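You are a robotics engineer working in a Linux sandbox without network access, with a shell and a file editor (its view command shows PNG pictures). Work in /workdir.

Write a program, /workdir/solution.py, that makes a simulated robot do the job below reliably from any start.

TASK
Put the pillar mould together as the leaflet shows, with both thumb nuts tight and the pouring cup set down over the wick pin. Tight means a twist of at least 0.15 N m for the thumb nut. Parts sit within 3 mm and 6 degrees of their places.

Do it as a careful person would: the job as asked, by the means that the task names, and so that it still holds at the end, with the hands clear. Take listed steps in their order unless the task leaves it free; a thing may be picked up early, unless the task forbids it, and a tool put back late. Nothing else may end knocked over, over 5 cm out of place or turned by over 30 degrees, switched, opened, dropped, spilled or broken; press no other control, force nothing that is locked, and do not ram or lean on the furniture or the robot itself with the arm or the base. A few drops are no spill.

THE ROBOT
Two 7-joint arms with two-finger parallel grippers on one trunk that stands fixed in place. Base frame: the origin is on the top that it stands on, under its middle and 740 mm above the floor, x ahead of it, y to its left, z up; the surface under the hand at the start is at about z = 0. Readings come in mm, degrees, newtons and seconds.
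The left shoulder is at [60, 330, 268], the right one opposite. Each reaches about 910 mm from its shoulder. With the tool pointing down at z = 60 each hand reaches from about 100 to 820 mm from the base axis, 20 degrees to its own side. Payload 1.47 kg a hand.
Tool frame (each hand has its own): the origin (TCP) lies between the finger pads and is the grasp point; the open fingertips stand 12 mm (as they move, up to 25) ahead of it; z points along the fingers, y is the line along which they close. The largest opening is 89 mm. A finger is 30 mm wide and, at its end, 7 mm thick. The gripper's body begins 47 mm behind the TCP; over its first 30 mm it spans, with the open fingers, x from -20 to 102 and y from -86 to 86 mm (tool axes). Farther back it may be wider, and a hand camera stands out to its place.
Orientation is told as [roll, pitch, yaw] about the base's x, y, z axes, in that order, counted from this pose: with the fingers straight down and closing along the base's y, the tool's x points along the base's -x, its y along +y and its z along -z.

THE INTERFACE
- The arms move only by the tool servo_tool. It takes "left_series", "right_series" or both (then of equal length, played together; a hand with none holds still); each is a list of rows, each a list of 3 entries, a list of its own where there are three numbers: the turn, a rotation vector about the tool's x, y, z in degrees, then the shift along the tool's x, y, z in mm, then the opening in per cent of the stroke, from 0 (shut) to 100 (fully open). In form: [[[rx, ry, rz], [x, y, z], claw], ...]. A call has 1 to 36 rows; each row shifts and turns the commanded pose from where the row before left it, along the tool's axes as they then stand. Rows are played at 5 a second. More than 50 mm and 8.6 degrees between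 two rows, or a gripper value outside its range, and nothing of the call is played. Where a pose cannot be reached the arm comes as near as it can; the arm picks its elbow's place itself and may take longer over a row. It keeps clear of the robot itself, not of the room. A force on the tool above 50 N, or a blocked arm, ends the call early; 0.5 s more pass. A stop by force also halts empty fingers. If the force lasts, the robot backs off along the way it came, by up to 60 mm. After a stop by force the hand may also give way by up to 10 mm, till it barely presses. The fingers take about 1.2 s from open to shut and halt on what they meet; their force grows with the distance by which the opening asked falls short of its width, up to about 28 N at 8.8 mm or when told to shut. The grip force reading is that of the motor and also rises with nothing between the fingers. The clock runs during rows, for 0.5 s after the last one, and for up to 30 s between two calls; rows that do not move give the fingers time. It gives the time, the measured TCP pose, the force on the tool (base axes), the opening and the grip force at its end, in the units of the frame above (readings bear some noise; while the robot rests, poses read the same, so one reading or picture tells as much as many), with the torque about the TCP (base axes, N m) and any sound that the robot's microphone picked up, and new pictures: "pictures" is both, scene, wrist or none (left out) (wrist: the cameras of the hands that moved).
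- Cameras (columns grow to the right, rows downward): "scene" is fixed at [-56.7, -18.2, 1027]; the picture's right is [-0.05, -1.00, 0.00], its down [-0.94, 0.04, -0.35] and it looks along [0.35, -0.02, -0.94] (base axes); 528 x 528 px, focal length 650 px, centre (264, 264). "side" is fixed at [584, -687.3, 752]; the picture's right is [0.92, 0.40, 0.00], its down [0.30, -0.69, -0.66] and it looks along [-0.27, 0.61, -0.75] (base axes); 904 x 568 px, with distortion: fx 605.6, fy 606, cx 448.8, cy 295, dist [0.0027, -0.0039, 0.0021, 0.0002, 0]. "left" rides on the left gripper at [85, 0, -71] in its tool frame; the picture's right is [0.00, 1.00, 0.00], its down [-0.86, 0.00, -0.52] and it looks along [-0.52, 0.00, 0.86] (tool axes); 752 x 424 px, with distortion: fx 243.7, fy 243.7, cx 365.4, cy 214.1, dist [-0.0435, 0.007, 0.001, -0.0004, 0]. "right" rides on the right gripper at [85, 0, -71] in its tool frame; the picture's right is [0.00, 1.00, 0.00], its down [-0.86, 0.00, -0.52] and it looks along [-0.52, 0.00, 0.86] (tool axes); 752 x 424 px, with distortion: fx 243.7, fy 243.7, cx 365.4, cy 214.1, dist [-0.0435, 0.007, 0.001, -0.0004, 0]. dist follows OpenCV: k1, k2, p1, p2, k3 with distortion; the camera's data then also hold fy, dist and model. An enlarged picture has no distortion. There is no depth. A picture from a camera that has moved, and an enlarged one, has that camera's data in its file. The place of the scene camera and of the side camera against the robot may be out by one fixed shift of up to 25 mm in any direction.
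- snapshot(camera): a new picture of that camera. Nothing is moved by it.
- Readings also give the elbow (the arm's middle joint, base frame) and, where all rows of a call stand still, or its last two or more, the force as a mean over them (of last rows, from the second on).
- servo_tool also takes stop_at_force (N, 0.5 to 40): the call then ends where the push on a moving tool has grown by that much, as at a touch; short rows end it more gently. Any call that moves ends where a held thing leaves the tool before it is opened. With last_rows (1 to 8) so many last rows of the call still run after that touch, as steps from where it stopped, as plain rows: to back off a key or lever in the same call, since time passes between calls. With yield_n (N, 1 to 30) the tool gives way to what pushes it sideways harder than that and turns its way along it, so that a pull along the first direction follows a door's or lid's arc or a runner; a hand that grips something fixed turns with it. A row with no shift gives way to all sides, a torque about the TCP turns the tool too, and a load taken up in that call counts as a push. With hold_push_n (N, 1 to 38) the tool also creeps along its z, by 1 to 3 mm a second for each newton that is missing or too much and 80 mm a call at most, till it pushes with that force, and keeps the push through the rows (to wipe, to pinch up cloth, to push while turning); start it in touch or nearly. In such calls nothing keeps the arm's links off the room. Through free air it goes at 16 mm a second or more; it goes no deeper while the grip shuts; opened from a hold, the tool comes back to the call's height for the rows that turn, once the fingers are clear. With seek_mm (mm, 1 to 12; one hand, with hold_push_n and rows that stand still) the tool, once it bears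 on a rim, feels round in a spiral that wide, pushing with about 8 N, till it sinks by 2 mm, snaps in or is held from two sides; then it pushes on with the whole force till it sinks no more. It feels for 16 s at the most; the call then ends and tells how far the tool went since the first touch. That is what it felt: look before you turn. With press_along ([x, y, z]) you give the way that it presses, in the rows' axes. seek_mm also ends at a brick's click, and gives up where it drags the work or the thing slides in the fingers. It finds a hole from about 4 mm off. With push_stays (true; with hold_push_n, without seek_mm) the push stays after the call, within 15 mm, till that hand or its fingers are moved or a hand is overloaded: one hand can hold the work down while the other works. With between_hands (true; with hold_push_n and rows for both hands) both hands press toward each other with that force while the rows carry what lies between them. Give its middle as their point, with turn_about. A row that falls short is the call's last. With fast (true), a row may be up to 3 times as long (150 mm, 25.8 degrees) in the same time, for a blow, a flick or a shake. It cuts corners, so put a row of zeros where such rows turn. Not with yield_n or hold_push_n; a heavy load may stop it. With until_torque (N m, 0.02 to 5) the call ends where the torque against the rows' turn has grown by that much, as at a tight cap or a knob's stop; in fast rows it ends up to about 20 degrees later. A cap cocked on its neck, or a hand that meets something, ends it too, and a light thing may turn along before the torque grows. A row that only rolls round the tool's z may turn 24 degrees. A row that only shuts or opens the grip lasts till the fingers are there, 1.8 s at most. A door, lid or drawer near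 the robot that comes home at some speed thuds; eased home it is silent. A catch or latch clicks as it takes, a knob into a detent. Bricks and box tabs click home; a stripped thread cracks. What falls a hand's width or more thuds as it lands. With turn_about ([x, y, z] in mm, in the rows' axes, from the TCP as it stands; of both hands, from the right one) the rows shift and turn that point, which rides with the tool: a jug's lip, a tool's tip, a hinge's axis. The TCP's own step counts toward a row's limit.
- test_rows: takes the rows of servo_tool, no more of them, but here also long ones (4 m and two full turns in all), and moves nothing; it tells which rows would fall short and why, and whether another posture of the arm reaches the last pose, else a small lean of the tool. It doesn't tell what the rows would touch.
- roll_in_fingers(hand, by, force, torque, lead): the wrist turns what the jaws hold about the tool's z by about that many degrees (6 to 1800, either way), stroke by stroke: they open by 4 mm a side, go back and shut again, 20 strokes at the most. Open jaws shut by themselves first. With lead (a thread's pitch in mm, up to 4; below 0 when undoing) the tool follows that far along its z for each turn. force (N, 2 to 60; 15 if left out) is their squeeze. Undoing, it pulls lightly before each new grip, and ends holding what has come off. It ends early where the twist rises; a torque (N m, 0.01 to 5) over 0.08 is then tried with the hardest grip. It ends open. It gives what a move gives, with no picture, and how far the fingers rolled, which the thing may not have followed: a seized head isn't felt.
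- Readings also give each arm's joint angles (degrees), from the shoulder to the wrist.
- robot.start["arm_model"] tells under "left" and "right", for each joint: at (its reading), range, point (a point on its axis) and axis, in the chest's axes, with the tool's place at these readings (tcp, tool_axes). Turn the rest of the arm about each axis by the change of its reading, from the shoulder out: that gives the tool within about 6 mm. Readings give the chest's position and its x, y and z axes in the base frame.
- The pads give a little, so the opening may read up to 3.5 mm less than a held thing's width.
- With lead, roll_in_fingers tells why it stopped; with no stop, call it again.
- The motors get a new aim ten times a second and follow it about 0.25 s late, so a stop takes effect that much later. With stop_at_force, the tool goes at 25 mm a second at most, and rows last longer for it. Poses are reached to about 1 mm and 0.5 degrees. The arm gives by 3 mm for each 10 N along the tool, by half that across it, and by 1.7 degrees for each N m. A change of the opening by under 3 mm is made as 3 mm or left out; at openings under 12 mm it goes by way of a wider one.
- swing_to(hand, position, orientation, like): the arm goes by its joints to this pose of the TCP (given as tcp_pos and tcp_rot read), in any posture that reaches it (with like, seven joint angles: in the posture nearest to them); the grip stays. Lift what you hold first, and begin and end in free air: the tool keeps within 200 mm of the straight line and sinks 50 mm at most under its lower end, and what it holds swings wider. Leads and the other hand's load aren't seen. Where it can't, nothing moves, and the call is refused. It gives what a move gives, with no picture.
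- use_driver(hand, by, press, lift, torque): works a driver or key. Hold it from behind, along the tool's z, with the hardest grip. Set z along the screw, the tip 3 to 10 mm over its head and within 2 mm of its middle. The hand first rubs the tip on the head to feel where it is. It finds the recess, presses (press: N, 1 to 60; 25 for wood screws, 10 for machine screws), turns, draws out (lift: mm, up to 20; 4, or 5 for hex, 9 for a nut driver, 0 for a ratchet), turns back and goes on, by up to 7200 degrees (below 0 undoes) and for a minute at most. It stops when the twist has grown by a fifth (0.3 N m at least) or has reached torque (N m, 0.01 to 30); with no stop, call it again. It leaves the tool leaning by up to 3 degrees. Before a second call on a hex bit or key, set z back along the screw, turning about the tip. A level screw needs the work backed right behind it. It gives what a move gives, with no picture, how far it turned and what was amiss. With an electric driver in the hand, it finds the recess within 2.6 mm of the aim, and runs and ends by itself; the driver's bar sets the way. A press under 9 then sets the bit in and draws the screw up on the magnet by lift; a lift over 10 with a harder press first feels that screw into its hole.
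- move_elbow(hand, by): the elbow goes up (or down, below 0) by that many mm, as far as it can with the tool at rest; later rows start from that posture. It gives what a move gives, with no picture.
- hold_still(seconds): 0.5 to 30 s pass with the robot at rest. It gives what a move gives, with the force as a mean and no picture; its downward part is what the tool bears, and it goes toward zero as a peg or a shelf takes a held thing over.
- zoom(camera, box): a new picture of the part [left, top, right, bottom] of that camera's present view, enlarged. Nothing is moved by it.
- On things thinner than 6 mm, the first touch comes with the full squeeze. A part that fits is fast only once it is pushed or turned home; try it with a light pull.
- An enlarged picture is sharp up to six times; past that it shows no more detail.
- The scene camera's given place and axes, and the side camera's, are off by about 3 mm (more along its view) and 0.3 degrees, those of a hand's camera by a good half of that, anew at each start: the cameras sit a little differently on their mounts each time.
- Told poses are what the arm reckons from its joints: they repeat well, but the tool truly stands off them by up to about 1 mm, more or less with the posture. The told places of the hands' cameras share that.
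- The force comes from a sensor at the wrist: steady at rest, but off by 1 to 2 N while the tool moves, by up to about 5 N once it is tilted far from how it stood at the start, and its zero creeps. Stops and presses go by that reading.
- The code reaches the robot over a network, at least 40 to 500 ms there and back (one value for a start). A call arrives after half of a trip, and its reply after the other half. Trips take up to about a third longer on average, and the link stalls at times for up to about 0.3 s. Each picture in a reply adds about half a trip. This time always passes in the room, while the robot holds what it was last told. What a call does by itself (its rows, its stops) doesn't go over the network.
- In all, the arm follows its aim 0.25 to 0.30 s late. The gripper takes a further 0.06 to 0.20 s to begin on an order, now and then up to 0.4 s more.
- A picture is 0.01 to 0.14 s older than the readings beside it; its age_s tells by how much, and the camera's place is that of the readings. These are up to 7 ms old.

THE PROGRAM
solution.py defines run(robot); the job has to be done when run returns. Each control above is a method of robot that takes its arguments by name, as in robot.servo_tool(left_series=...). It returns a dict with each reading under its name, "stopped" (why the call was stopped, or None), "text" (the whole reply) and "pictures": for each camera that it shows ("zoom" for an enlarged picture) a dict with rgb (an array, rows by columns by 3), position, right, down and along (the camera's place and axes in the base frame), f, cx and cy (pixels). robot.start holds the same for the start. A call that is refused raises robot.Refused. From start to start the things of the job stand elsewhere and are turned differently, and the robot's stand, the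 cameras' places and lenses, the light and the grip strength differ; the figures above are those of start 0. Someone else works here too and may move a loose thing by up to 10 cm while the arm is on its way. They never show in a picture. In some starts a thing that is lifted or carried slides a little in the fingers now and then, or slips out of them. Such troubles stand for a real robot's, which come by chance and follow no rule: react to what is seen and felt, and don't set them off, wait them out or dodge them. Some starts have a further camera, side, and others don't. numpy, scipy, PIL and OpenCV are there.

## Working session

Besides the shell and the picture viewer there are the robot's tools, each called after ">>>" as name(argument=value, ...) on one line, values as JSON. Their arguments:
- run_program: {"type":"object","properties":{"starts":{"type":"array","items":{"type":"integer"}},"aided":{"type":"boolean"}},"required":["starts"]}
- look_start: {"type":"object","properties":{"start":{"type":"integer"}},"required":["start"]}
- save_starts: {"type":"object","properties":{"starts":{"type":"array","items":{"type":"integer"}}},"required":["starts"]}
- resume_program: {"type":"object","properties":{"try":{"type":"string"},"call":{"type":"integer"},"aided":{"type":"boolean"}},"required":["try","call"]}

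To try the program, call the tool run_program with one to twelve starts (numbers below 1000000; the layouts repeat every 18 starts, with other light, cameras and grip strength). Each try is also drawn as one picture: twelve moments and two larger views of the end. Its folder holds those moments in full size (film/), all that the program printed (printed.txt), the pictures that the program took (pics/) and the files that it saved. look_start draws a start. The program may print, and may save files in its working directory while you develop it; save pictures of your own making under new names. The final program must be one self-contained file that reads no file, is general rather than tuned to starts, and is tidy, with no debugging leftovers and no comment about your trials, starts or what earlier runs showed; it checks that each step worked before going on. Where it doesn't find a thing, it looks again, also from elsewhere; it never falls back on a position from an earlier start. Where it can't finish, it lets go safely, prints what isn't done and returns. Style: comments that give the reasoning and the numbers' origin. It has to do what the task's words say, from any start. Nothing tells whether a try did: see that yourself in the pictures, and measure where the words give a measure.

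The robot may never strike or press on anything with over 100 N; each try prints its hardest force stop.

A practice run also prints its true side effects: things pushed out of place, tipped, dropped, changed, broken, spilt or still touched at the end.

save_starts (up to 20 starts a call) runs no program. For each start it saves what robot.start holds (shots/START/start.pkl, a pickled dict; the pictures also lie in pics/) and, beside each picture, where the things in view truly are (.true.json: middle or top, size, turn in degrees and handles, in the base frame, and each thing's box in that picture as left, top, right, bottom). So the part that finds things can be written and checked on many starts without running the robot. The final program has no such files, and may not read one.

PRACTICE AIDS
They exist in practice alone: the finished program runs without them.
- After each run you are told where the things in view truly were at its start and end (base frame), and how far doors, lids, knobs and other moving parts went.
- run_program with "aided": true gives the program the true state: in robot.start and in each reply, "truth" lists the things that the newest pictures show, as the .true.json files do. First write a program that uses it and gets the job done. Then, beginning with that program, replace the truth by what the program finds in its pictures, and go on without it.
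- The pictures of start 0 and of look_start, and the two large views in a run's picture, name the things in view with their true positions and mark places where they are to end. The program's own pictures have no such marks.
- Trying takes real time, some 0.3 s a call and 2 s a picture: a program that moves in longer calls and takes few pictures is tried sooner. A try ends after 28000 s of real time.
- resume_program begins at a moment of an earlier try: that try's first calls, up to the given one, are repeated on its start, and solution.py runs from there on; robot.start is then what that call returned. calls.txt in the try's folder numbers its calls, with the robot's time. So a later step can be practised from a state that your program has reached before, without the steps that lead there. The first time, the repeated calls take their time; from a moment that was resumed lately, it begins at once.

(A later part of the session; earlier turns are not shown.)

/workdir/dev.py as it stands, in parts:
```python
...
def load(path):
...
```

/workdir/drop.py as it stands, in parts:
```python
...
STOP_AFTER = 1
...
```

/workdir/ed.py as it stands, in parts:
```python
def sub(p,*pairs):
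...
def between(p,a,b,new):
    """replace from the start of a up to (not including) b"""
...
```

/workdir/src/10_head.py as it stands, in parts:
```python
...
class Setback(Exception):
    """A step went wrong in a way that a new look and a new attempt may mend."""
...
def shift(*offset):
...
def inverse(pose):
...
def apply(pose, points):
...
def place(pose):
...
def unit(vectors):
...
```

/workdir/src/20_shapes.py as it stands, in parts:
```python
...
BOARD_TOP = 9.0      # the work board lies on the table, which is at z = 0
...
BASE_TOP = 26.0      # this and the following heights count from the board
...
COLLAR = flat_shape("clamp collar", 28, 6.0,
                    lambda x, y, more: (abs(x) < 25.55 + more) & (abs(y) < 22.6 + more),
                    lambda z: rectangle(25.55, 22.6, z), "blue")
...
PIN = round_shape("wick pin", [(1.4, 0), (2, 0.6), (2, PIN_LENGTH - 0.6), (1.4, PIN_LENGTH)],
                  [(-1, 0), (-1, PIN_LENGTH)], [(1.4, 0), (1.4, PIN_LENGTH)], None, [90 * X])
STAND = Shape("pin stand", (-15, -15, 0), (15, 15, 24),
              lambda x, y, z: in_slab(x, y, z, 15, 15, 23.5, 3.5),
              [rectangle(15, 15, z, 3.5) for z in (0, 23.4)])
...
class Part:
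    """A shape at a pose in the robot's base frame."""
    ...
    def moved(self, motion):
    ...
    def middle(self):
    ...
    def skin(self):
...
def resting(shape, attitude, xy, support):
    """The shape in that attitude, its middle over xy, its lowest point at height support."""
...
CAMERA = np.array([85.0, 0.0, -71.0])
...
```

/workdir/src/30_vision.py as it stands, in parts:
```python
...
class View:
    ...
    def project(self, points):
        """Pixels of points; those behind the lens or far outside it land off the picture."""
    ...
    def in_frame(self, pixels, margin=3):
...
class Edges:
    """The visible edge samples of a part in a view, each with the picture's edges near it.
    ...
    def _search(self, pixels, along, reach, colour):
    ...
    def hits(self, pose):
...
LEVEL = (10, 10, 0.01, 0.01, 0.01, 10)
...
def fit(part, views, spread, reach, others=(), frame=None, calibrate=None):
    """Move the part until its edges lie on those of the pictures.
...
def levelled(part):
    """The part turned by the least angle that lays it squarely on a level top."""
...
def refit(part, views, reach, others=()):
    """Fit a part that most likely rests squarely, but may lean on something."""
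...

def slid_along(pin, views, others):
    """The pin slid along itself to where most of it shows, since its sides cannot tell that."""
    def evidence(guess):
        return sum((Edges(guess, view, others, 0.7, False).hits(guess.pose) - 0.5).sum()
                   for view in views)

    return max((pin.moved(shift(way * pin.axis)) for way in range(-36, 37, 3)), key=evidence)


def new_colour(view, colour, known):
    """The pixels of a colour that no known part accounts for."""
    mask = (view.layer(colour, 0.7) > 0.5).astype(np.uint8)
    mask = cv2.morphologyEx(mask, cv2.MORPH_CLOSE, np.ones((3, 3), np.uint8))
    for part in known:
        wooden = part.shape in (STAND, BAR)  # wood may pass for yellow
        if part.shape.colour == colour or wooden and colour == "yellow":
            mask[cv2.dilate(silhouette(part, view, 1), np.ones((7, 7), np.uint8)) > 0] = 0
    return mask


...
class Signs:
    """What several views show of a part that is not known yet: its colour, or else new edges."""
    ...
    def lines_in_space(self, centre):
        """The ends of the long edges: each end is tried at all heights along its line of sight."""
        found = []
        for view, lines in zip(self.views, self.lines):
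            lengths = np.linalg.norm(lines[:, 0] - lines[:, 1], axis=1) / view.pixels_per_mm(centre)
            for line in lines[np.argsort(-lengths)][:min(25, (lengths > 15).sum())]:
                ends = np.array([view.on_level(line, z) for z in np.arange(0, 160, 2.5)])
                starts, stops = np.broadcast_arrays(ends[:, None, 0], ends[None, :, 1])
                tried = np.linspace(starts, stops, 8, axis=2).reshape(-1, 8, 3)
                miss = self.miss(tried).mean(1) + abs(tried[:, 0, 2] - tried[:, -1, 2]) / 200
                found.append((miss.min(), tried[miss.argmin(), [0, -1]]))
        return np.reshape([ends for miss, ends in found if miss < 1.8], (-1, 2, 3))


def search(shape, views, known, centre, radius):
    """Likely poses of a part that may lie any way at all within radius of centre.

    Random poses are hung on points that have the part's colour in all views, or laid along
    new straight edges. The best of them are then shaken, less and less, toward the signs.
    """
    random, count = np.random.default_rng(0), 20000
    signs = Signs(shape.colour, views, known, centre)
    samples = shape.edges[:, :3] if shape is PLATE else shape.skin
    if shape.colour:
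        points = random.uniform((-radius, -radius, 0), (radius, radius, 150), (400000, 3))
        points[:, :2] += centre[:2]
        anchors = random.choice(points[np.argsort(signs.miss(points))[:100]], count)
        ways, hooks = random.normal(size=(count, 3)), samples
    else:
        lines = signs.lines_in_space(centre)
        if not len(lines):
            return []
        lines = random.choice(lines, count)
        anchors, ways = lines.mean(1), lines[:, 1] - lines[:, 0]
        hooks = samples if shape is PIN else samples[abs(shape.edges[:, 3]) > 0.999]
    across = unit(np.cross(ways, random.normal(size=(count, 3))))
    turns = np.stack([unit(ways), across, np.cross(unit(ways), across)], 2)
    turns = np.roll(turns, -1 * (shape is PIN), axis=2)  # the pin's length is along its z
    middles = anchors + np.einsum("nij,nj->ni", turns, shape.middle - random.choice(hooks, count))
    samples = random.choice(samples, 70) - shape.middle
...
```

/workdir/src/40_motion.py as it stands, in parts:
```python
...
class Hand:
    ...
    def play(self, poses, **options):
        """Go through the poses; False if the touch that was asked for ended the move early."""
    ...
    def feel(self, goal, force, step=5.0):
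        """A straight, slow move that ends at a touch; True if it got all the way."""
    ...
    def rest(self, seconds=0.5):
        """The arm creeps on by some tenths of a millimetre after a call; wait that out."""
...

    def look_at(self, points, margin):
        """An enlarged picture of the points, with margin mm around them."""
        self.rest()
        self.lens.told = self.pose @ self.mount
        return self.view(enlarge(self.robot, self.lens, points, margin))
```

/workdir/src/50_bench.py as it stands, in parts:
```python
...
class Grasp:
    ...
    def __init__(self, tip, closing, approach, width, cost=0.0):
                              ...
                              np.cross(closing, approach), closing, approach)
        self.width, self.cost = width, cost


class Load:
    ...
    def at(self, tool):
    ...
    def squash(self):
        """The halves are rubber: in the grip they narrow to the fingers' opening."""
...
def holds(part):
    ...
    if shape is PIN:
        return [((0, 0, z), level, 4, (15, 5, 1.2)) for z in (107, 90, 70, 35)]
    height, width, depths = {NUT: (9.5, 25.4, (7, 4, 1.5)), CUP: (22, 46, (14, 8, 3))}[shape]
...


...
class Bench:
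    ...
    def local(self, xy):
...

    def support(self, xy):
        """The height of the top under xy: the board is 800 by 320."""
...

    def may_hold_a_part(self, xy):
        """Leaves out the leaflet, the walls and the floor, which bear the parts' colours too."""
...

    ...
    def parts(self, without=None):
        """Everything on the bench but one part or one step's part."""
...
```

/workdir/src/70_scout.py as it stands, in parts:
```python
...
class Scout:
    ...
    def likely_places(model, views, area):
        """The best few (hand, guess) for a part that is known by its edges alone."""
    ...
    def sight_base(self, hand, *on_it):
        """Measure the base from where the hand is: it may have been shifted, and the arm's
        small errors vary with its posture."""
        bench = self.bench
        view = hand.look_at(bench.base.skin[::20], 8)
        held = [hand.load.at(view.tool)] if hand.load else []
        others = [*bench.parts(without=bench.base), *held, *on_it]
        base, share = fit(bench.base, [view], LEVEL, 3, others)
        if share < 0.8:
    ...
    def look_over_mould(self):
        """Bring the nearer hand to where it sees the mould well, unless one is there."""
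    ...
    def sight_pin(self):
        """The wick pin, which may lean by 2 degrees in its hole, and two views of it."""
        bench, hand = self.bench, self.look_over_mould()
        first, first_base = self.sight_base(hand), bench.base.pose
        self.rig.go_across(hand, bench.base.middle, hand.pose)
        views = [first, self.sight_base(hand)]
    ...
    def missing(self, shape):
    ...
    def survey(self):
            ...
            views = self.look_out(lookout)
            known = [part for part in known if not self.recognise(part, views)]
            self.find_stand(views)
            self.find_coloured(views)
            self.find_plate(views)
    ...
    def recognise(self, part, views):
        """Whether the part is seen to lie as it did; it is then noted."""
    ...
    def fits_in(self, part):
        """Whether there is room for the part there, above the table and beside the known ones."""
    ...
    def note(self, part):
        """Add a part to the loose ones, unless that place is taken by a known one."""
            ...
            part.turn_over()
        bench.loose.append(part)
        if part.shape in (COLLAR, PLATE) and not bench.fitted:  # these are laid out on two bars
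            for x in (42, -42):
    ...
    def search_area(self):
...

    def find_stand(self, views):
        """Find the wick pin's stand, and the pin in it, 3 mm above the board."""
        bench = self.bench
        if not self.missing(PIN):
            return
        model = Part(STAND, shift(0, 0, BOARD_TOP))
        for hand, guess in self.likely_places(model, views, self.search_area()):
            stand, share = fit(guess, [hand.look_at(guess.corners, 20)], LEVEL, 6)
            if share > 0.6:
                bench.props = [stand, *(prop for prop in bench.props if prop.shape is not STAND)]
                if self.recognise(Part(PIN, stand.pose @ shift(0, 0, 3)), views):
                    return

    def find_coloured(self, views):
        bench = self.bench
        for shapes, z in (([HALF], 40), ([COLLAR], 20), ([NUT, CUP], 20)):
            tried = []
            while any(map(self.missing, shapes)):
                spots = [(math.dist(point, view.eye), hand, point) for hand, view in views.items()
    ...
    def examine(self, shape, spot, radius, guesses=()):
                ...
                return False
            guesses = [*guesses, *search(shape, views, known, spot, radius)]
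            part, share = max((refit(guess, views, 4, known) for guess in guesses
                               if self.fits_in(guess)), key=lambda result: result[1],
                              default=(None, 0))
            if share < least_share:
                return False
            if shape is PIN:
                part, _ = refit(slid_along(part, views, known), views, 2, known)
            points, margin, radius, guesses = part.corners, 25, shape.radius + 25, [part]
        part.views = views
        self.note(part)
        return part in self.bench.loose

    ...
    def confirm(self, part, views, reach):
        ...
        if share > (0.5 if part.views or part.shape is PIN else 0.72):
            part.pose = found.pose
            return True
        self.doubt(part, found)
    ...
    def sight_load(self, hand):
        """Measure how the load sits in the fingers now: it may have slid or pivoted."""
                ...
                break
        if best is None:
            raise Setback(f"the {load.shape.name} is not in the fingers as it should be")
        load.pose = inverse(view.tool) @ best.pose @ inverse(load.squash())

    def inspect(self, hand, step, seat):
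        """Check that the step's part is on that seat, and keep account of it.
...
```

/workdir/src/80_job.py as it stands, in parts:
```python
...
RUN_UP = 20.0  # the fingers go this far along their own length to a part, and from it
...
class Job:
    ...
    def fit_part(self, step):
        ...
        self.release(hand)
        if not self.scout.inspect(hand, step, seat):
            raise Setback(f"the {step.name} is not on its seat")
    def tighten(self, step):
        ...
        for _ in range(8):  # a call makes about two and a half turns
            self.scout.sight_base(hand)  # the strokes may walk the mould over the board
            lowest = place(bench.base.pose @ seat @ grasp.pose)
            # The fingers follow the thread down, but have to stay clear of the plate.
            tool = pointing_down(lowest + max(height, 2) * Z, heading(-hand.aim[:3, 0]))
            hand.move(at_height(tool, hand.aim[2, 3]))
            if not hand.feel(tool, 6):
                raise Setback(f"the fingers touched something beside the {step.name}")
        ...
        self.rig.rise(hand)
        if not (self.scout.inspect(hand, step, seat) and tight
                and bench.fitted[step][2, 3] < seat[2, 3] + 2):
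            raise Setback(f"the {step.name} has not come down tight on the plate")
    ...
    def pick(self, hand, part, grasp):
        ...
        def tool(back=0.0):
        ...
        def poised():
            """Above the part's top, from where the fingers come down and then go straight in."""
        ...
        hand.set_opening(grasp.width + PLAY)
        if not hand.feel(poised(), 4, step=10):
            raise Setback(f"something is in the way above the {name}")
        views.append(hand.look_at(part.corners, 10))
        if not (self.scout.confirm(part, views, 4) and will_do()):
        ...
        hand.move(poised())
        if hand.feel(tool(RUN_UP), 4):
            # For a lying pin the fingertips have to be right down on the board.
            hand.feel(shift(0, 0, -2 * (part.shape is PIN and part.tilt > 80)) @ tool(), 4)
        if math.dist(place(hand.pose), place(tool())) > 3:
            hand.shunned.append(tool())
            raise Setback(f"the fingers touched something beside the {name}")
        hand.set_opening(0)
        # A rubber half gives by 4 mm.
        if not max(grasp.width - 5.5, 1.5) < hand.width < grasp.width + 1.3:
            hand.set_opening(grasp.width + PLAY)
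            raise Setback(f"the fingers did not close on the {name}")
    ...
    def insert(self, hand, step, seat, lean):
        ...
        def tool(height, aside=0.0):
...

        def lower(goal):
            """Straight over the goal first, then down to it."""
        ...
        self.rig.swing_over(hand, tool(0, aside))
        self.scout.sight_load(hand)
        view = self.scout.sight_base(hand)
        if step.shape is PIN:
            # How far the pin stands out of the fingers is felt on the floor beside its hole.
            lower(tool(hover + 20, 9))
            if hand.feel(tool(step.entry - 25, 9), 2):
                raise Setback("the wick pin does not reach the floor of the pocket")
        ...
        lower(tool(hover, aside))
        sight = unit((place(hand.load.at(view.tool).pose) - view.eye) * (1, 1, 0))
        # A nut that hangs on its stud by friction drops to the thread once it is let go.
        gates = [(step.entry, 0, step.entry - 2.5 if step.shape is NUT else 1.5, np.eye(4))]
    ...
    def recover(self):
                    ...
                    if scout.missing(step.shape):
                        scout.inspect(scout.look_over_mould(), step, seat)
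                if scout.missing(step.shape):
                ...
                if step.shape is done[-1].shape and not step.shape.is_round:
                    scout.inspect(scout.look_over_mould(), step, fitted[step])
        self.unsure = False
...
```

```bash
cd /workdir && ./L 19_22 . 175 | sed -n '/NOTED examine<hunt wick pin (313/,/not on its seat/p' | grep -v "rest<\|test_rows" | head -40; ./L 19_22 . 175 | sed -n '/NOTED examine<hunt wick pin (398/,/did not close/p' | grep -v "rest<\|test_rows" | head -30
```

```text
   NOTED examine<hunt wick pin (313.77,198.09,11.29) yaw 75.02 tilt 89.87 truth [([313.0, 197.0, 11.0], -105.0, 90)]
   fit89 review<confirm wick pin (313.75,197.97,11.05) yaw 75.11 tilt 90.08 share 0.73 moved (-0.0,-0.1,-0.2) (-0.0,-0.1,0.1)
   fit90 review<confirm wick pin (314.29,197.42,8.98) yaw 73.96 tilt 87.99 share 0.78 moved (0.5,-0.7,-2.3) (0.6,2.1,-0.2)
   fit91 review<confirm wick pin (313.69,197.83,11.19) yaw 75.23 tilt 90.01 share 0.83 moved (-0.1,-0.1,0.1) (0.0,0.1,0.1)
#152 t200 set_opening<pick R (270.3,209.8,192.4) (0.1,0.0,165.1) F(0.2,-0.1,0.1) Tz0.0 w13.6
#153 t206 feel<pick R (270.7,209.7,54.0) (0.1,0.0,165.1) F(0.0,-0.1,0.0) Tz0.01 w13.6 stop=4
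   fit92 review<confirm wick pin (313.78,198.00,11.01) yaw 75.05 tilt 90.15 share 0.71 moved (0.0,0.0,-0.0) (-0.0,-0.1,-0.1)
   fit93 review<confirm wick pin (314.36,197.77,10.66) yaw 74.88 tilt 89.68 share 0.70 moved (0.6,-0.2,-0.4) (0.1,0.4,-0.1)
   fit94 review<confirm wick pin (313.81,198.02,10.52) yaw 75.27 tilt 90.91 share 0.75 moved (0.0,0.0,-0.5) (-0.2,-0.7,-0.1)
#156 t208 move<pick R (270.8,209.7,54.0) (0.1,0.0,165.1) F(0.0,-0.1,-0.1) Tz0.0 w13.6
#157 t209 feel<pick R (270.8,209.8,54.0) (0.1,0.0,165.1) F(0.0,-0.1,0.0) Tz0.0 w13.6 stop=4
#158 t211 feel<pick R (270.4,209.5,34.2) (0.1,0.0,165.2) F(0.1,-0.4,0.8) Tz0.01 w13.6 stop=4 TOUCH
#159 t213 set_opening<pick R (270.4,209.5,34.2) (0.1,0.0,165.2) F(0.3,0.0,0.2) Tz0.01 w3.5
#160 t215 feel<pick R (270.6,209.9,64.1) (0.1,0.0,165.2) F(0.0,-0.1,-0.1) Tz0.0 w3.5 stop=15
#161 t216 move<rise R (270.6,209.4,193.7) (0.1,0.0,165.2) F(0.1,0.0,-0.1) Tz0.0 w3.5
#163 t220 set_opening<read R (373.8,92.6,254.9) (-0.4,0.7,168.3) F(0.1,-0.1,0.0) Tz0.01 w13.9
   fit95 sight_base<inspect mould base (362.99,79.93,69.50) yaw -89.98 tilt 0.00 share 0.95 moved (-0.0,-0.4,-0.0) (-0.0,0.0,0.2)
   fit96 inspect<fit_part wick pin (362.73,80.21,74.50) yaw -119.98 tilt 0.21 share 0.22 moved (-0.2,0.1,-0.0) (-0.2,-0.1,-0.0)
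   fit97 inspect<fit_part wick pin (363.23,80.51,74.56) yaw -119.98 tilt 1.03 share 0.29 moved (-0.7,-0.0,0.1) (-0.6,0.9,-0.0)
   fit98 inspect<fit_part wick pin (363.96,81.23,77.16) yaw -119.95 tilt 2.68 share 0.39 moved (1.0,1.3,2.7) (-1.2,2.4,-0.0)
Setback while trying to fit the wick pin: the wick pin is not on its seat.
   NOTED examine<hunt wick pin (398.47,183.07,11.02) yaw 44.37 tilt 89.90 truth [([399.0, 183.0, 11.0], 45.0, 90)]
   fit163 review<confirm wick pin (398.49,183.06,11.03) yaw 44.44 tilt 89.93 share 0.72 moved (0.0,-0.0,0.0) (-0.1,-0.0,0.0)
   fit164 review<confirm wick pin (398.50,183.06,11.01) yaw 44.33 tilt 89.87 share 0.72 moved (0.0,-0.0,-0.0) (-0.0,-0.0,0.0)
   fit165 review<confirm wick pin (398.59,183.09,10.78) yaw 44.64 tilt 90.03 share 0.85 moved (0.1,0.0,-0.2) (0.1,0.1,0.1)
#255 t343 set_opening<pick L (429.8,151.5,192.1) (-0.1,0.0,-45.4) F(0.2,-0.4,0.9) Tz0.01 w13.6
#256 t349 feel<pick L (429.5,151.4,55.3) (-0.1,0.0,-45.4) F(0.0,-0.2,0.7) Tz0.02 w13.6 stop=4
   fit166 review<confirm wick pin (398.56,183.08,10.91) yaw 44.41 tilt 89.92 share 0.71 moved (0.1,0.0,-0.1) (-0.1,-0.1,-0.0)
   fit167 review<confirm wick pin (399.05,183.40,8.94) yaw 44.84 tilt 90.13 share 0.69 moved (0.6,0.3,-2.1) (0.1,0.1,0.1)
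   fit168 review<confirm wick pin (398.67,183.19,10.45) yaw 44.17 tilt 89.76 share 0.78 moved (0.1,0.1,-0.5) (-0.1,-0.1,-0.0)
#259 t351 move<pick L (429.5,151.4,55.3) (-0.1,0.0,-45.4) F(-0.1,-0.3,0.8) Tz0.02 w13.6
#260 t352 feel<pick L (429.5,151.4,55.2) (-0.1,0.0,-45.4) F(0.0,-0.3,0.9) Tz0.01 w13.6 stop=4
#261 t354 feel<pick L (429.4,151.7,34.0) (0.0,0.0,-45.4) F(0.1,-0.9,1.3) Tz0.03 w13.6 stop=4 TOUCH
#262 t356 set_opening<pick L (430.1,150.5,36.8) (-0.1,0.0,-45.5) F(0.1,-0.3,1.9) Tz0.02 w0.0 STOP  the held thing left the tool; the commanded pose is now the
#263 t357 set_opening<pick L (431.1,151.7,36.7) (0.0,-0.2,-45.4) F(0.5,-0.1,5.4) Tz0.0 w0.0
#264 t359 set_opening<pick L (431.2,152.0,36.8) (0.0,0.0,-45.4) F(0.0,-0.1,0.8) Tz0.02 w13.9
Setback while trying to fit the wick pin: the fingers did not close on the wick pin.
```

```bash
cd /workdir && ./L 19_23 . 175 | sed -n '/NOTED examine<hunt wick pin/,$p' | grep -v "rest<\|test_rows" | head -60 | cut -c1-165
```

```text
   NOTED examine<hunt wick pin (374.46,189.39,36.07) yaw 136.60 tilt 89.14 truth [([375.0, 189.0, 36.0], -46.0, 89)]
   fit87 review<confirm wick pin (374.48,189.34,35.90) yaw 136.67 tilt 90.95 share 0.84 moved (0.0,-0.1,-0.2) (-0.7,0.7,-0.0)
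   fit88 review<confirm wick pin (374.56,189.36,35.71) yaw 137.17 tilt 91.54 share 0.84 moved (0.1,-0.0,-0.4) (-0.5,0.5,-0.1)
   fit89 review<confirm wick pin (374.50,189.23,35.65) yaw 136.74 tilt 91.10 share 0.89 moved (0.0,-0.1,-0.3) (-0.1,0.1,-0.1)
#150 t215 set_opening<pick L (383.2,198.4,196.4) (0.2,30.9,45.9) F(-0.1,-0.4,0.0) Tz-0.01 w14.0
#151 t220 feel<pick L (390.4,205.5,78.6) (0.2,30.9,45.9) F(-0.1,-0.2,0.1) Tz-0.01 w14.0 stop=4
   fit90 review<confirm wick pin (374.50,189.35,35.88) yaw 136.64 tilt 90.97 share 0.85 moved (0.0,0.0,-0.0) (-0.7,0.7,-0.0)
   fit91 review<confirm wick pin (374.52,189.33,35.66) yaw 136.52 tilt 90.88 share 0.88 moved (0.0,-0.0,-0.2) (0.1,-0.1,-0.0)
#154 t223 move<pick L (390.3,205.6,78.8) (0.2,30.9,45.9) F(0.0,-0.2,0.1) Tz-0.01 w14.0
#155 t225 feel<pick L (390.6,205.6,61.0) (0.2,30.9,45.9) F(-0.1,-0.3,0.2) Tz-0.01 w14.0 stop=4
#156 t226 feel<pick L (383.3,198.1,41.8) (0.2,30.9,45.9) F(-0.2,-0.2,0.0) Tz0.01 w14.0 stop=4
#157 t228 set_opening<pick L (383.4,198.1,41.8) (0.2,30.9,45.9) F(-0.2,-0.3,0.1) Tz0.0 w3.6
#158 t230 feel<pick L (383.1,198.9,71.8) (0.2,30.9,45.9) F(-0.2,-0.2,-0.1) Tz0.0 w3.6 stop=15
#159 t232 move<rise L (383.1,198.2,196.1) (0.2,30.9,45.9) F(-0.1,-0.2,-0.5) Tz-0.01 w3.6
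   fit92 sight_load<insert wick pin (362.79,80.62,230.36) yaw -120.30 tilt 0.11 share 0.93 moved (-0.0,-0.0,-0.0) (0.3,-0.0,-0.0)
   fit93 sight_base<insert mould base (362.93,80.80,69.50) yaw -89.87 tilt 0.01 share 0.96 moved (0.3,-0.0,0.0) (-0.0,-0.0,0.0)
#165 t239 move<lower L (376.5,77.8,242.6) (0.2,-59.8,-164.5) F(-0.2,-0.2,-0.2) Tz-0.01 w3.6
#166 t244 feel<lower L (376.7,77.8,131.7) (0.2,-59.9,-164.5) F(-0.1,-0.1,0.0) Tz-0.01 w3.6 stop=4
#167 t246 feel<insert L (376.9,77.7,101.4) (0.1,-59.9,-164.4) F(-0.4,0.2,1.3) Tz0.01 w3.6 stop=2 TOUCH
#168 t248 move<insert L (377.6,77.8,110.8) (0.8,-60.3,-164.9) F(-0.3,0.0,0.1) Tz0.01 w3.6
#169 t248 move<lower L (369.9,82.4,110.6) (0.7,-60.3,-164.8) F(0.1,0.0,-0.2) Tz0.0 w3.6
#170 t249 feel<lower L (369.9,82.3,110.4) (0.7,-60.4,-164.9) F(0.2,-0.1,-0.2) Tz-0.01 w3.6 stop=4
   fit94 sight_load<insert wick pin (363.98,80.59,98.53) yaw -119.82 tilt 0.53 share 1.00 moved (0.1,-0.1,0.0) (0.0,0.0,-0.0)
   fit95 sight_base<insert mould base (363.33,80.85,69.50) yaw -90.08 tilt 0.01 share 0.87 moved (0.4,0.1,0.0) (-0.0,0.0,-0.2)
#174 t252 feel<home_in L (369.5,82.3,109.3) (0.7,-60.4,-164.9) F(-0.1,-0.1,0.0) Tz-0.02 w3.6 stop=4
#175 t253 feel<home_in L (370.0,83.5,107.1) (0.7,-60.4,-164.8) F(0.0,-0.2,0.0) Tz-0.02 w3.6 stop=4
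#176 t254 feel<home_in L (369.7,82.3,105.2) (0.7,-60.4,-165.4) F(-0.1,-0.1,-0.2) Tz-0.01 w3.6 stop=4
#177 t255 feel<home_in L (369.7,82.6,103.5) (0.7,-60.4,-165.4) F(0.0,-0.3,0.0) Tz-0.03 w3.6 stop=4
#178 t258 feel<insert L (369.0,82.7,86.3) (0.3,-60.5,-164.6) F(-0.7,0.2,0.6) Tz0.0 w3.6 stop=4 TOUCH
#179 t259 set_opening<release L (369.3,82.6,86.4) (0.7,-60.0,-164.9) F(0.0,-0.2,0.2) Tz-0.02 w14.0
#180 t261 feel<release L (394.3,90.4,101.1) (0.6,-60.0,-164.9) F(-0.1,-0.1,0.0) Tz-0.02 w14.0 stop=8
#181 t262 move<rise L (394.1,90.3,226.4) (0.6,-59.9,-164.9) F(-0.2,-0.2,0.1) Tz-0.02 w14.0
   fit96 sight_base<inspect mould base (363.10,81.01,69.51) yaw -89.88 tilt 0.01 share 0.90 moved (-0.2,0.2,0.0) (-0.0,0.0,0.2)
   fit97 inspect<fit_part wick pin (362.43,82.31,74.60) yaw -119.89 tilt 1.29 share 1.00 moved (-0.1,0.0,0.1) (-1.2,-0.6,0.0)
The mould is put together, both nuts are tight and the cup is on.
cpu 39 pictures 84 calls 185
```

```bash
cd /workdir && cat > e.py <<'EOF'
from ed import *
V='src/30_vision.py'; S='src/70_scout.py'; J='src/80_job.py'; R='src/60_rig.py'; B='src/50_bench.py'; M='src/40_motion.py'
between(V,'def slid_along(','def new_colour(','''def slid_along(pin, views, others):
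    """The pin slid along itself to where most of it shows, since its sides cannot tell that;
    and whether its sides end there. Those of a long rim, which may pass for it, go on."""
    def evidence(guess, way):
        guess = guess.moved(shift(way * guess.axis))
        return sum((Edges(guess, view, others, 0.7, False).hits(guess.pose) - 0.5).sum()
                   for view in views)

    pin = pin.moved(shift(max(range(-36, 37, 3), key=lambda way: evidence(pin, way)) * pin.axis))
    # 40 mm of both sides make 32 samples in each view.
    return pin, evidence(pin, 0) - max(evidence(pin, 40), evidence(pin, -40)) > 6 * len(views)


''')
sub(V,'def search(shape, views, known, centre, radius):','def search(shape, views, bench, centre, radius):',
'signs = Signs(shape.colour, views, known, centre)','signs = Signs(shape.colour, views, bench.parts(), centre)',
'''        lines = signs.lines_in_space(centre)
        if not len(lines):
''','''        lines = [line for line in signs.lines_in_space(centre)
                 if bench.may_hold_a_part(line.mean(0)) and not all(map(bench.on_rim, line))]
        if not lines:
''','''        return np.reshape([ends for miss, ends in found if miss < 1.8], (-1, 2, 3))''','''        return [ends for miss, ends in found if miss < 1.8]''')
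between(B,'    def support(self, xy):','    def may_hold_a_part','''    def beyond_rim(self, xy):
        """How far xy lies outside the board, which is 800 by 320."""
        along, across = self.local(xy)
        return max(abs(along) - 400, abs(across - 10) - 160)

    def on_rim(self, xy):
        return abs(self.beyond_rim(xy)) < 5

    def support(self, xy):
        """The height of the top under xy."""
        return BOARD_TOP if self.beyond_rim(xy) < 0 else 0.0

    def bedded(self, part):
        """The pose of a part. A lying pin's height is less sure in pictures than the top's."""
        support = self.support(part.middle)
        if part.shape is PIN and abs(part.tilt - 90) < 3 and part.middle[2] < support + 5.5:
            return resting(PIN, levelled(part).pose, part.middle, support).pose
        return part.pose

''')
sub(B,'(15, 5, 1.2)) for z in (107, 90, 70, 35)]','(15, 6, 0)) for z in (107, 90, 70, 35)]',
'''        self.width, self.cost = width, cost
''','''        self.tip, self.width, self.cost = tip, width, cost
''')
sub(S,'''            guesses = [*guesses, *search(shape, views, known, spot, radius)]
            part, share = max((refit(guess, views, 4, known) for guess in guesses
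                               if self.fits_in(guess)), key=lambda result: result[1],
                              default=(None, 0))
            if share < least_share:
                return False
            if shape is PIN:
                part, _ = refit(slid_along(part, views, known), views, 2, known)
''','''            guesses = [*guesses, *search(shape, views, self.bench, spot, radius)]
            results = [refit(guess, views, 4, known) for guess in guesses if self.fits_in(guess)]
            for part, share in sorted(results, key=lambda result: -result[1]):
                part, ends = slid_along(part, views, known) if shape is PIN else (part, True)
                if ends and share > least_share:
                    break
            else:
                return False
''','''        part.views = views
        self.note(part)
''','''        part, _ = refit(part, views, 2, known)
        part.views = views
        self.note(part)
''','''        bench.loose.append(part)
        if part.shape in (COLLAR''','''        part.pose = bench.bedded(part)
        bench.loose.append(part)
        if part.shape in (COLLAR''','''            part.pose = found.pose
''','''            part.pose = self.bench.bedded(found)
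''','''            known = [part for part in known if not self.recognise(part, views)]
''','''            known = [part for part in known if not self.recognise(part, views)]
            self.patches += [(part.shape.colour, part.middle) for part in known]
''','''        bench = self.bench
        view = hand.look_at(bench.base.skin[::20], 8)
''','''        bench = self.bench
        if not hand.faces(place(bench.base.pose) + BASE_TOP * Z):  # a leaning hand may not
            return None
        view = hand.look_at(bench.base.skin[::20], 8)
''')
sub(M,'''    def look_at(self, points, margin):
        """An enlarged picture of the points, with margin mm around them."""
        self.rest()
        self.lens.told = self.pose @ self.mount
''','''    def faces(self, point):
        """Whether the point is well within the camera's view."""
        self.lens.told = self.pose @ self.mount
        return self.lens.in_frame(self.lens.project(point), 30)

    def look_at(self, points, margin):
        """An enlarged picture of the points, with margin mm around them."""
        self.rest()
        self.lens.told = self.pose @ self.mount
''')
sub(S,'''        if best is None:
            raise Setback(f"the {load.shape.name} is not in the fingers as it should be")
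        load.pose = inverse(view.tool) @ best.pose @ inverse(load.squash())
''','''        if best:
            load.pose = inverse(view.tool) @ best.pose @ inverse(load.squash())
        elif load.shape is not PIN:  # held crosswise, the pin hides behind the fingers
            raise Setback(f"the {load.shape.name} is not in the fingers as it should be")
''')
sub(J,'''        if hand.feel(tool(RUN_UP), 4):
            # For a lying pin the fingertips have to be right down on the board.
            hand.feel(shift(0, 0, -2 * (part.shape is PIN and part.tilt > 80)) @ tool(), 4)
        if math.dist(place(hand.pose), place(tool())) > 3:
            hand.shunned.append(tool())
            raise Setback(f"the fingers touched something beside the {name}")
''','''        if hand.feel(tool(RUN_UP), 4):
            hand.feel(tool(), 4)
        if math.dist(place(hand.pose), place(tool())) > 3:
            hand.shunned.append(tool())
            raise Setback(f"the fingers touched something beside the {name}")
        if part.shape is PIN and part.tilt > 25 and not grasp.tip[:2].any():
            # The fingertips have to bear on what the pin lies on, or they ride over it.
            hand.feel(shift(0, 0, -5) @ hand.aim, 3)
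            hand.play([shift(0, 0, -1.2) @ hand.aim])
''','''        view = self.scout.sight_base(hand)
        if step.shape is PIN:
            # How far the pin stands out of the fingers is felt on the floor beside its hole.
            lower(tool(hover + 20, 9))
''','''        self.scout.sight_base(hand)
        if step.shape is PIN:
            # How far the pin stands out of the fingers is felt on the floor beside its hole.
            lower(tool(hover + 20, 9))
            self.scout.sight_base(hand)
''','''        sight = unit((place(hand.load.at(view.tool).pose) - view.eye) * (1, 1, 0))
''','''        sight = unit((place(hand.pose @ hand.load.pose) - apply(hand.pose, CAMERA)) * (1, 1, 0))
''')
sub('dbg.py','def search(shape, views, known, centre, radius):\n    t = _time.process_time(); out = _search(shape, views, known, centre, radius)','def search(shape, views, bench, centre, radius):\n    t = _time.process_time(); out = _search(shape, views, bench, centre, radius); known = bench.parts()')
EOF
python3 e.py; grep -n "sight_base" src/*; ./D '{"wick pin":1}' 0.5 1
```

```text
src/70_scout.py:90:    def sight_base(self, hand, *on_it):
src/70_scout.py:120:        first, first_base = self.sight_base(hand), bench.base.pose
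src/70_scout.py:122:        views = [first, self.sight_base(hand)]
src/70_scout.py:344:        self.sight_base(hand, Part(step.shape, bench.base.pose @ seat))
src/80_job.py:95:            self.scout.sight_base(hand)  # the strokes may walk the mould over the board
src/80_job.py:243:        self.scout.sight_base(hand)
src/80_job.py:247:            self.scout.sight_base(hand)
src/80_job.py:263:                self.scout.sight_base(hand)
2499 lines
```

```bash
cd /workdir && cat > e.py <<'EOF'
from ed import *
V='src/30_vision.py'; S='src/70_scout.py'; J='src/80_job.py'; R='src/60_rig.py'; B='src/50_bench.py'; M='src/40_motion.py'
sub(S,'''        if not hand.faces(place(bench.base.pose) + BASE_TOP * Z):  # a leaning hand may not
            return None
''','','''    def inspect(self, hand, step, seat):''','''    def inspect(self, step, seat):''',
'''        bench = self.bench
        bench.fitted.pop(step, None)
''','''        bench, hand = self.bench, self.look_over_mould()
        bench.fitted.pop(step, None)
''')
sub(J,'if not self.scout.inspect(hand, step, seat):','if not self.scout.inspect(step, seat):',
'''        if not (self.scout.inspect(hand, step, seat) and tight
''','''        if not (self.scout.inspect(step, seat) and tight
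''','scout.inspect(scout.look_over_mould(), step, seat)','scout.inspect(step, seat)','scout.inspect(scout.look_over_mould(), step, fitted[step])','scout.inspect(step, fitted[step])',
'''        def lower(goal):''','''        def sight():
            self.scout.sight_load(hand)
            if hand.faces(place(bench.base.pose) + BASE_TOP * Z):  # a leaning hand may not
                self.scout.sight_base(hand)

        def lower(goal):''','''        self.scout.sight_load(hand)
        self.scout.sight_base(hand)
        if step.shape is PIN:''','''        sight()
        if step.shape is PIN:''','''            self.scout.sight_base(hand)
            if hand.feel(tool(step.entry - 25''','''            if hand.feel(tool(step.entry - 25''',
'''        sight = unit((place(hand.pose @ hand.load.pose)''','''        ahead = unit((place(hand.pose @ hand.load.pose)''',
'''                self.scout.sight_load(hand)
                self.scout.sight_base(hand)
                offset = lead @ shift(along * sight + across * np.cross(Z, sight))''','''                sight()
                offset = lead @ shift(along * ahead + across * np.cross(Z, ahead))''')
EOF
python3 e.py; ./D '{"wick pin":1}' 0.5 1
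```

```text
2499 lines
```

>>> run_program(starts=[12,13,16,21,22,24], aided=true)

```text
start 12: the program ran to its end; ended at 720 s after 434 calls; force stops 0; side effects: none; picture: runs/020_start12/film.png
truly, at the start (base frame, mm): wick pin middle [413.0, 230.0, 75.0], turned -90.0 degrees; mould half middle [270.0, 27.0, 49.0], turned 123.0 degrees; mould half middle [253.0, 205.0, 49.0], turned 62.0 degrees; clamp collar middle [298.0, -140.0, 21.0], turned -90.0 degrees; top plate middle [403.0, -140.0, 21.0], turned -90.0 degrees; pouring cup middle [478.0, 404.0, 25.0], turned 75.0 degrees; thumb nut middle [461.0, 31.0, 16.0], turned -3.0 degrees; thumb nut middle [331.0, -247.0, 16.0], turned 114.0 degrees; mould base middle [363.0, 80.0, 70.0], turned -90.0 degrees; grey work board middle [373.0, 80.0, 17.0], turned -90.0 degrees; pillar mould leaflet middle [640.0, 80.0, 133.0], turned -90.0 degrees
truly, at the end (base frame, mm): wick pin middle [361.0, 80.0, 75.0], turned -164.0 degrees; mould half middle [270.0, 27.0, 49.0], turned 123.0 degrees; mould half middle [253.0, 205.0, 49.0], turned 62.0 degrees; clamp collar middle [298.0, -140.0, 21.0], turned -90.0 degrees; top plate middle [403.0, -140.0, 21.0], turned -90.0 degrees; pouring cup middle [478.0, 404.0, 25.0], turned 75.0 degrees; thumb nut middle [461.0, 31.0, 16.0], turned -3.0 degrees; thumb nut middle [331.0, -247.0, 16.0], turned 114.0 degrees
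DROP wick pin at [381.  93. 295.]
Setback while trying to fit the wick pin: the wick pin is not on its seat.
Setback while trying to fit the wick pin: no hand gets at the wick pin.
Setback while trying to fit the wick pin: no hand gets at the wick pin.
Setback while trying to fit the wick pin: no hand gets at the wick pin.
The mould is put together, both nuts are tight and the cup is on.
cpu 90 pictures 237 calls 434

start 13: the program ran to its end; ended at 471 s after 341 calls; force stops 0; side effects: none; picture: runs/020_start13/film.png
truly, at the start (base frame, mm): wick pin middle [413.0, 30.0, 75.0], turned -90.0 degrees; mould half middle [250.0, 44.0, 49.0], turned -134.0 degrees; mould half middle [261.0, -30.0, 49.0], turned 138.0 degrees; clamp collar middle [298.0, -340.0, 21.0], turned -90.0 degrees; top plate middle [403.0, -340.0, 21.0], turned -90.0 degrees; pouring cup middle [356.0, 197.0, 25.0], turned -131.0 degrees; thumb nut middle [514.0, -170.0, 16.0], turned -23.0 degrees; thumb nut middle [531.0, -376.0, 16.0], turned 132.0 degrees; pillar mould leaflet middle [640.0, -120.0, 133.0], turned -90.0 degrees; mould base middle [363.0, -120.0, 70.0], turned -90.0 degrees; grey work board middle [373.0, -120.0, 17.0], turned -90.0 degrees
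truly, at the end (base frame, mm): wick pin middle [363.0, -121.0, 75.0], turned 157.0 degrees; mould half middle [250.0, 44.0, 49.0], turned -134.0 degrees; mould half middle [261.0, -30.0, 49.0], turned 138.0 degrees; clamp collar middle [298.0, -340.0, 21.0], turned -90.0 degrees; top plate middle [403.0, -340.0, 21.0], turned -90.0 degrees; pouring cup middle [356.0, 197.0, 25.0], turned -131.0 degrees; thumb nut middle [514.0, -170.0, 16.0], turned -23.0 degrees; thumb nut middle [531.0, -376.0, 16.0], turned 132.0 degrees
DROP wick pin at [ 353. -129.  295.]
Setback while trying to fit the wick pin: the wick pin is not on its seat.
Setback while trying to fit the wick pin: the wick pin has slipped out of the fingers.
The mould is put together, both nuts are tight and the cup is on.
cpu 62 pictures 155 calls 341

start 16: the program ran to its end; ended at 344 s after 196 calls; force stops 0; side effects: none; picture: runs/020_start16/film.png
truly, at the start (base frame, mm): wick pin middle [363.0, 130.0, 75.0], turned -90.0 degrees; mould half middle [205.0, 46.0, 49.0], turned 154.0 degrees; mould half middle [186.0, 189.0, 49.0], turned -45.0 degrees; clamp collar middle [248.0, -240.0, 21.0], turned -90.0 degrees; top plate middle [353.0, -240.0, 21.0], turned -90.0 degrees; pouring cup middle [410.0, 225.0, 25.0], turned -105.0 degrees; thumb nut middle [447.0, -15.0, 16.0], turned 105.0 degrees; thumb nut middle [471.0, -273.0, 16.0], turned 17.0 degrees; pillar mould leaflet middle [601.0, -59.0, 133.0], turned -90.0 degrees; mould base middle [313.0, -20.0, 70.0], turned -90.0 degrees; grey work board middle [323.0, -20.0, 17.0], turned -90.0 degrees
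truly, at the end (base frame, mm): wick pin middle [313.0, -20.0, 75.0], turned 160.0 degrees; mould half middle [205.0, 46.0, 49.0], turned 154.0 degrees; mould half middle [186.0, 189.0, 49.0], turned -45.0 degrees; clamp collar middle [248.0, -240.0, 21.0], turned -90.0 degrees; top plate middle [353.0, -240.0, 21.0], turned -90.0 degrees; pouring cup middle [410.0, 225.0, 25.0], turned -105.0 degrees; thumb nut middle [447.0, -15.0, 16.0], turned 105.0 degrees; thumb nut middle [471.0, -273.0, 16.0], turned 17.0 degrees
DROP wick pin at [314.  -3. 295.]
Setback while trying to fit the wick pin: the wick pin is not on its seat.
The mould is put together, both nuts are tight and the cup is on.
cpu 38 pictures 85 calls 196

start 21: the program ran to its end; ended at 387 s after 234 calls; force stops 0; side effects: none; picture: runs/020_start21/film.png
truly, at the start (base frame, mm): wick pin middle [413.0, 230.0, 75.0], turned -90.0 degrees; mould half middle [259.0, 242.0, 49.0], turned 48.0 degrees; mould half middle [250.0, 321.0, 49.0], turned -33.0 degrees; clamp collar middle [298.0, -140.0, 21.0], turned -90.0 degrees; top plate middle [403.0, -140.0, 21.0], turned -90.0 degrees; pouring cup middle [330.0, 325.0, 25.0], turned -125.0 degrees; thumb nut middle [499.0, -26.0, 16.0], turned 152.0 degrees; thumb nut middle [531.0, -190.0, 16.0], turned -22.0 degrees; mould base middle [363.0, 80.0, 70.0], turned -90.0 degrees; grey work board middle [373.0, 80.0, 17.0], turned -90.0 degrees; pillar mould leaflet middle [644.0, 102.0, 133.0], turned -91.0 degrees
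truly, at the end (base frame, mm): wick pin middle [363.0, 80.0, 75.0], turned 57.0 degrees; mould half middle [259.0, 242.0, 49.0], turned 48.0 degrees; mould half middle [250.0, 321.0, 49.0], turned -33.0 degrees; clamp collar middle [298.0, -140.0, 21.0], turned -90.0 degrees; top plate middle [403.0, -140.0, 21.0], turned -90.0 degrees; pouring cup middle [330.0, 325.0, 25.0], turned -125.0 degrees; thumb nut middle [499.0, -26.0, 16.0], turned 152.0 degrees; thumb nut middle [531.0, -190.0, 16.0], turned -22.0 degrees
Setback while trying to fit the wick pin: the wick pin has slipped out of the fingers.
Setback while trying to fit the wick pin: the left arm finds no way to a pose.
The mould is put together, both nuts are tight and the cup is on.
cpu 35 pictures 97 calls 231

start 22: the program ran to its end; ended at 262 s after 186 calls; force stops 0; side effects: none; picture: runs/020_start22/film.png
truly, at the start (base frame, mm): wick pin middle [413.0, 230.0, 75.0], turned -90.0 degrees; mould half middle [239.0, -8.0, 49.0], turned 100.0 degrees; mould half middle [158.0, 262.0, 11.0], turned 56.0 degrees; clamp collar middle [298.0, -140.0, 21.0], turned -90.0 degrees; top plate middle [403.0, -140.0, 21.0], turned -90.0 degrees; pouring cup middle [401.0, 361.0, 25.0], turned 139.0 degrees; thumb nut middle [452.0, 187.0, 16.0], turned 151.0 degrees; thumb nut middle [460.0, -192.0, 16.0], turned -135.0 degrees; mould base middle [363.0, 80.0, 70.0], turned -90.0 degrees; grey work board middle [373.0, 80.0, 17.0], turned -90.0 degrees; pillar mould leaflet middle [646.0, 83.0, 133.0], turned -92.0 degrees
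truly, at the end (base frame, mm): wick pin middle [362.0, 79.0, 75.0], turned -35.0 degrees; mould half middle [239.0, -8.0, 49.0], turned 100.0 degrees; mould half middle [158.0, 262.0, 11.0], turned 56.0 degrees; clamp collar middle [298.0, -140.0, 21.0], turned -90.0 degrees; top plate middle [403.0, -140.0, 21.0], turned -90.0 degrees; pouring cup middle [401.0, 361.0, 25.0], turned 139.0 degrees; thumb nut middle [452.0, 187.0, 16.0], turned 151.0 degrees; thumb nut middle [460.0, -192.0, 16.0], turned -135.0 degrees
DROP wick pin at [395. 177. 296.]
Setback while trying to fit the wick pin: the wick pin has slipped out of the fingers.
The mould is put together, both nuts are tight and the cup is on.
cpu 39 pictures 83 calls 186

start 24: the program ran to its end; ended at 459 s after 371 calls; force stops 0; side effects: none; picture: runs/020_start24/film.png
truly, at the start (base frame, mm): wick pin middle [413.0, 30.0, 75.0], turned -90.0 degrees; mould half middle [261.0, -64.0, 49.0], turned 117.0 degrees; mould half middle [251.0, 164.0, 49.0], turned 131.0 degrees; clamp collar middle [298.0, -340.0, 21.0], turned -90.0 degrees; top plate middle [403.0, -340.0, 21.0], turned -90.0 degrees; pouring cup middle [506.0, 161.0, 25.0], turned -80.0 degrees; thumb nut middle [488.0, -47.0, 16.0], turned 89.0 degrees; thumb nut middle [483.0, -410.0, 16.0], turned -117.0 degrees; mould base middle [363.0, -120.0, 70.0], turned -90.0 degrees; grey work board middle [373.0, -120.0, 17.0], turned -90.0 degrees; pillar mould leaflet middle [650.0, -112.0, 133.0], turned -91.0 degrees
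truly, at the end (base frame, mm): wick pin middle [365.0, -11.0, 11.0], turned -67.0 degrees; mould half middle [261.0, -64.0, 49.0], turned 117.0 degrees; mould half middle [251.0, 164.0, 49.0], turned 131.0 degrees; clamp collar middle [298.0, -340.0, 21.0], turned -90.0 degrees; top plate middle [403.0, -340.0, 21.0], turned -90.0 degrees; pouring cup middle [506.0, 161.0, 25.0], turned -80.0 degrees; thumb nut middle [488.0, -47.0, 16.0], turned 89.0 degrees; thumb nut middle [483.0, -410.0, 16.0], turned -117.0 degrees
DROP wick pin at [398. -16. 295.]
Setback while trying to fit the wick pin: the wick pin has slipped out of the fingers.
Setback while trying to fit the wick pin: something is in the way above the wick pin.
Setback while trying to fit the wick pin: something is in the way above the wick pin.
Setback while trying to fit the wick pin: something is in the way above the wick pin.
Setback while trying to fit the wick pin: something is in the way above the wick pin.
Setback while trying to fit the wick pin: something is in the way above the wick pin.
Setback while trying to fit the wick pin: something is in the way above the wick pin.
Setback while trying to fit the wick pin: something is in the way above the wick pin.
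Setback while trying to fit the wick pin: something is in the way above the wick pin.
Giving up: too many setbacks. Not done: fit the wick pin, fit the first mould half, fit the second mould half, fit the clamp collar, fit the top plate, fit the first thumb nut, tighten the first thumb nut, fit the second thumb nut, tighten the second thumb nut, fit the pouring cup, check the wick pin.
cpu 54 pictures 190 calls 371
```

```bash
cd /workdir && ./L 20_24 . 175 | sed -n '/NOTED examine<hunt wick pin/,$p' | grep -v "rest<\|test_rows\|survey\|review" | head -14; echo; ./L 20_12 "DROP|Setback|STAGING|NOTED (examine|inspect)" 170 | sed -n '/DROP/,$p' | head -20; echo; grep -B6 "finds no way" runs/020_start21/log.txt | cut -c1-200
```

```text
   NOTED examine<hunt wick pin (365.44,-11.49,10.68) yaw 113.56 tilt 90.00 truth [([365.0, -11.0, 11.0], -67.0, 90)]
#154 t205 set_opening<pick L (406.1,6.4,192.4) (0.2,-0.2,-156.1) F(0.3,0.3,-0.2) Tz0.0 w14.0
#155 t212 feel<pick L (406.3,6.4,58.3) (0.1,-0.1,-156.1) F(0.2,0.3,0.7) Tz0.02 w14.0 stop=4 TOUCH
Setback while trying to fit the wick pin: something is in the way above the wick pin.
#156 t213 move<rise L (405.9,6.8,192.0) (0.2,-0.1,-156.1) F(0.1,0.1,-0.1) Tz0.01 w14.0
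#158 t217 set_opening<look_out L (399.5,219.8,330.0) (0.2,0.2,179.8) F(0.4,0.1,-0.2) Tz0.02 w88.8
   fit96 find_base<recover mould base (362.93,-119.90,69.04) yaw -90.15 tilt 0.07 share 0.99 moved (-0.3,0.2,-0.5) (-0.0,-0.1,-0.1)
#181 t235 set_opening<pick L (406.5,6.3,192.1) (-0.1,0.0,-156.4) F(0.3,0.3,0.0) Tz0.01 w14.0
#182 t241 feel<pick L (406.1,7.0,58.3) (-0.2,0.0,-156.4) F(0.0,0.8,1.2) Tz0.01 w14.4 stop=4 TOUCH
Setback while trying to fit the wick pin: something is in the way above the wick pin.
#183 t242 move<rise L (406.3,7.2,192.2) (0.0,0.1,-156.4) F(0.2,0.4,-0.2) Tz0.01 w14.0
#185 t246 set_opening<look_out L (400.2,220.2,330.5) (0.0,-0.1,-179.9) F(0.5,0.2,0.0) Tz0.01 w88.8
   fit110 find_base<recover mould base (363.12,-119.78,68.90) yaw -90.13 tilt 0.05 share 0.99 moved (0.2,0.1,-0.6) (-0.0,-0.0,0.0)
   fit121 by_colour [511.91 147.17] thumb nut (516.40,150.24,22.96) yaw 44.47 tilt 100.34 score 0.63

DROP wick pin at [381.  93. 295.]
Setback while trying to fit the wick pin: the wick pin is not on its seat.
   NOTED examine<hunt wick pin (549.48,84.86,10.46) yaw 0.09 tilt 89.97 truth [([404.0, -39.0, 33.0], -169.0, 96)]
   STAGING wick pin (549.48,84.86,10.46) yaw 0.09 tilt 90.03 -> none cpu 0
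Setback while trying to fit the wick pin: no hand gets at the wick pin.
   NOTED examine<hunt wick pin (548.77,210.53,13.89) yaw 179.99 tilt 89.96 truth [([404.0, -39.0, 33.0], -169.0, 96)]
   STAGING wick pin (548.77,210.53,13.89) yaw 179.99 tilt 90.04 -> none cpu 1
Setback while trying to fit the wick pin: no hand gets at the wick pin.
   STAGING wick pin (549.04,210.52,14.88) yaw 179.82 tilt 90.14 -> none cpu 1
Setback while trying to fit the wick pin: no hand gets at the wick pin.
   NOTED examine<hunt wick pin (403.79,-38.60,32.69) yaw 6.17 tilt 84.28 truth [([404.0, -39.0, 33.0], -169.0, 96)]

#156 t261 set_opening<pick L (342.6,172.8,51.4) (0.0,-44.1,39.7) F(-0.3,-2.5,-0.8) Tz0.15 w3.9
#157 t264 feel<pick L (341.9,172.6,81.7) (0.0,-44.1,39.7) F(-0.5,-2.7,-0.8) Tz0.15 w3.9 stop=15
#158 t265 move<rise L (342.9,172.7,195.8) (0.1,-44.2,39.6) F(-0.3,-2.6,-0.7) Tz0.15 w3.9
#159 t268 swing<swing_clear_of_things L (399.7,219.9,330.2) (0.1,0.1,-180.0) F(0.2,0.0,-0.5) Tz0.0 w3.9 q[18, -24, 0, 123, 0, 80, 18]
#160 t270 swing<swing_clear_of_things L (399.8,219.5,330.1) (0.1,0.0,179.9) F(0.3,-0.1,-0.4) Tz0.0 w3.9 q[-1, -25, 15, 123, 6, 81, 12]
#161 t272 swing<swing_clear_of_things L (399.8,219.9,330.3) (0.0,-0.1,179.9) F(0.1,0.2,-0.2) Tz0.01 w3.9 q[35, -24, -13, 123, -6, 81, 23]
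Setback while trying to fit the wick pin: the left arm finds no way to a pose.
```

```bash
cd /workdir && cat > e.py <<'EOF'
from ed import *
V='src/30_vision.py'; S='src/70_scout.py'; J='src/80_job.py'; R='src/60_rig.py'; B='src/50_bench.py'; M='src/40_motion.py'
between(S,'    def find_stand(self','    def find_coloured','''    def find_stand(self, views):
        """Find the wick pin in its stand, 3 mm above the board. The stand is fixed to that."""
        def holds_pin(stand):
            return self.recognise(Part(PIN, stand.pose @ shift(0, 0, 3)), views)

        props, model = self.bench.props, Part(STAND, shift(0, 0, BOARD_TOP))
        known = [prop for prop in props if prop.shape is STAND]
        if known:
            holds_pin(known[0])
        elif self.missing(PIN):
            for hand, guess in self.likely_places(model, views, self.search_area()):
                stand, share = fit(guess, [hand.look_at(guess.corners, 20)], LEVEL, 6)
                props.append(stand)  # it hides the pin's foot
                if share > 0.6 and holds_pin(stand):
                    return
                props.remove(stand)

''')
sub(B,'''        return abs(self.beyond_rim(xy)) < 5
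''','''        """Whether xy lies on the board's rim, or on the leaflet's foot just behind it."""
        along, across = self.local(xy)
        return abs(self.beyond_rim(xy)) < 5 or across > 170 and abs(along) < 280
''')
sub(J,'''        if not hand.feel(poised(), 4, step=10):
''','''        if not hand.feel(poised(), 4, step=10):
            hand.shunned.append(tool())
''')
sub(B,'for z in (107, 90, 70, 35)]','for z in (107, 120, 90, 70, 35)]')
EOF
python3 e.py
./D '{"mould half":2,"thumb nut":2}' 0.5 7
```

```text
2506 lines
```

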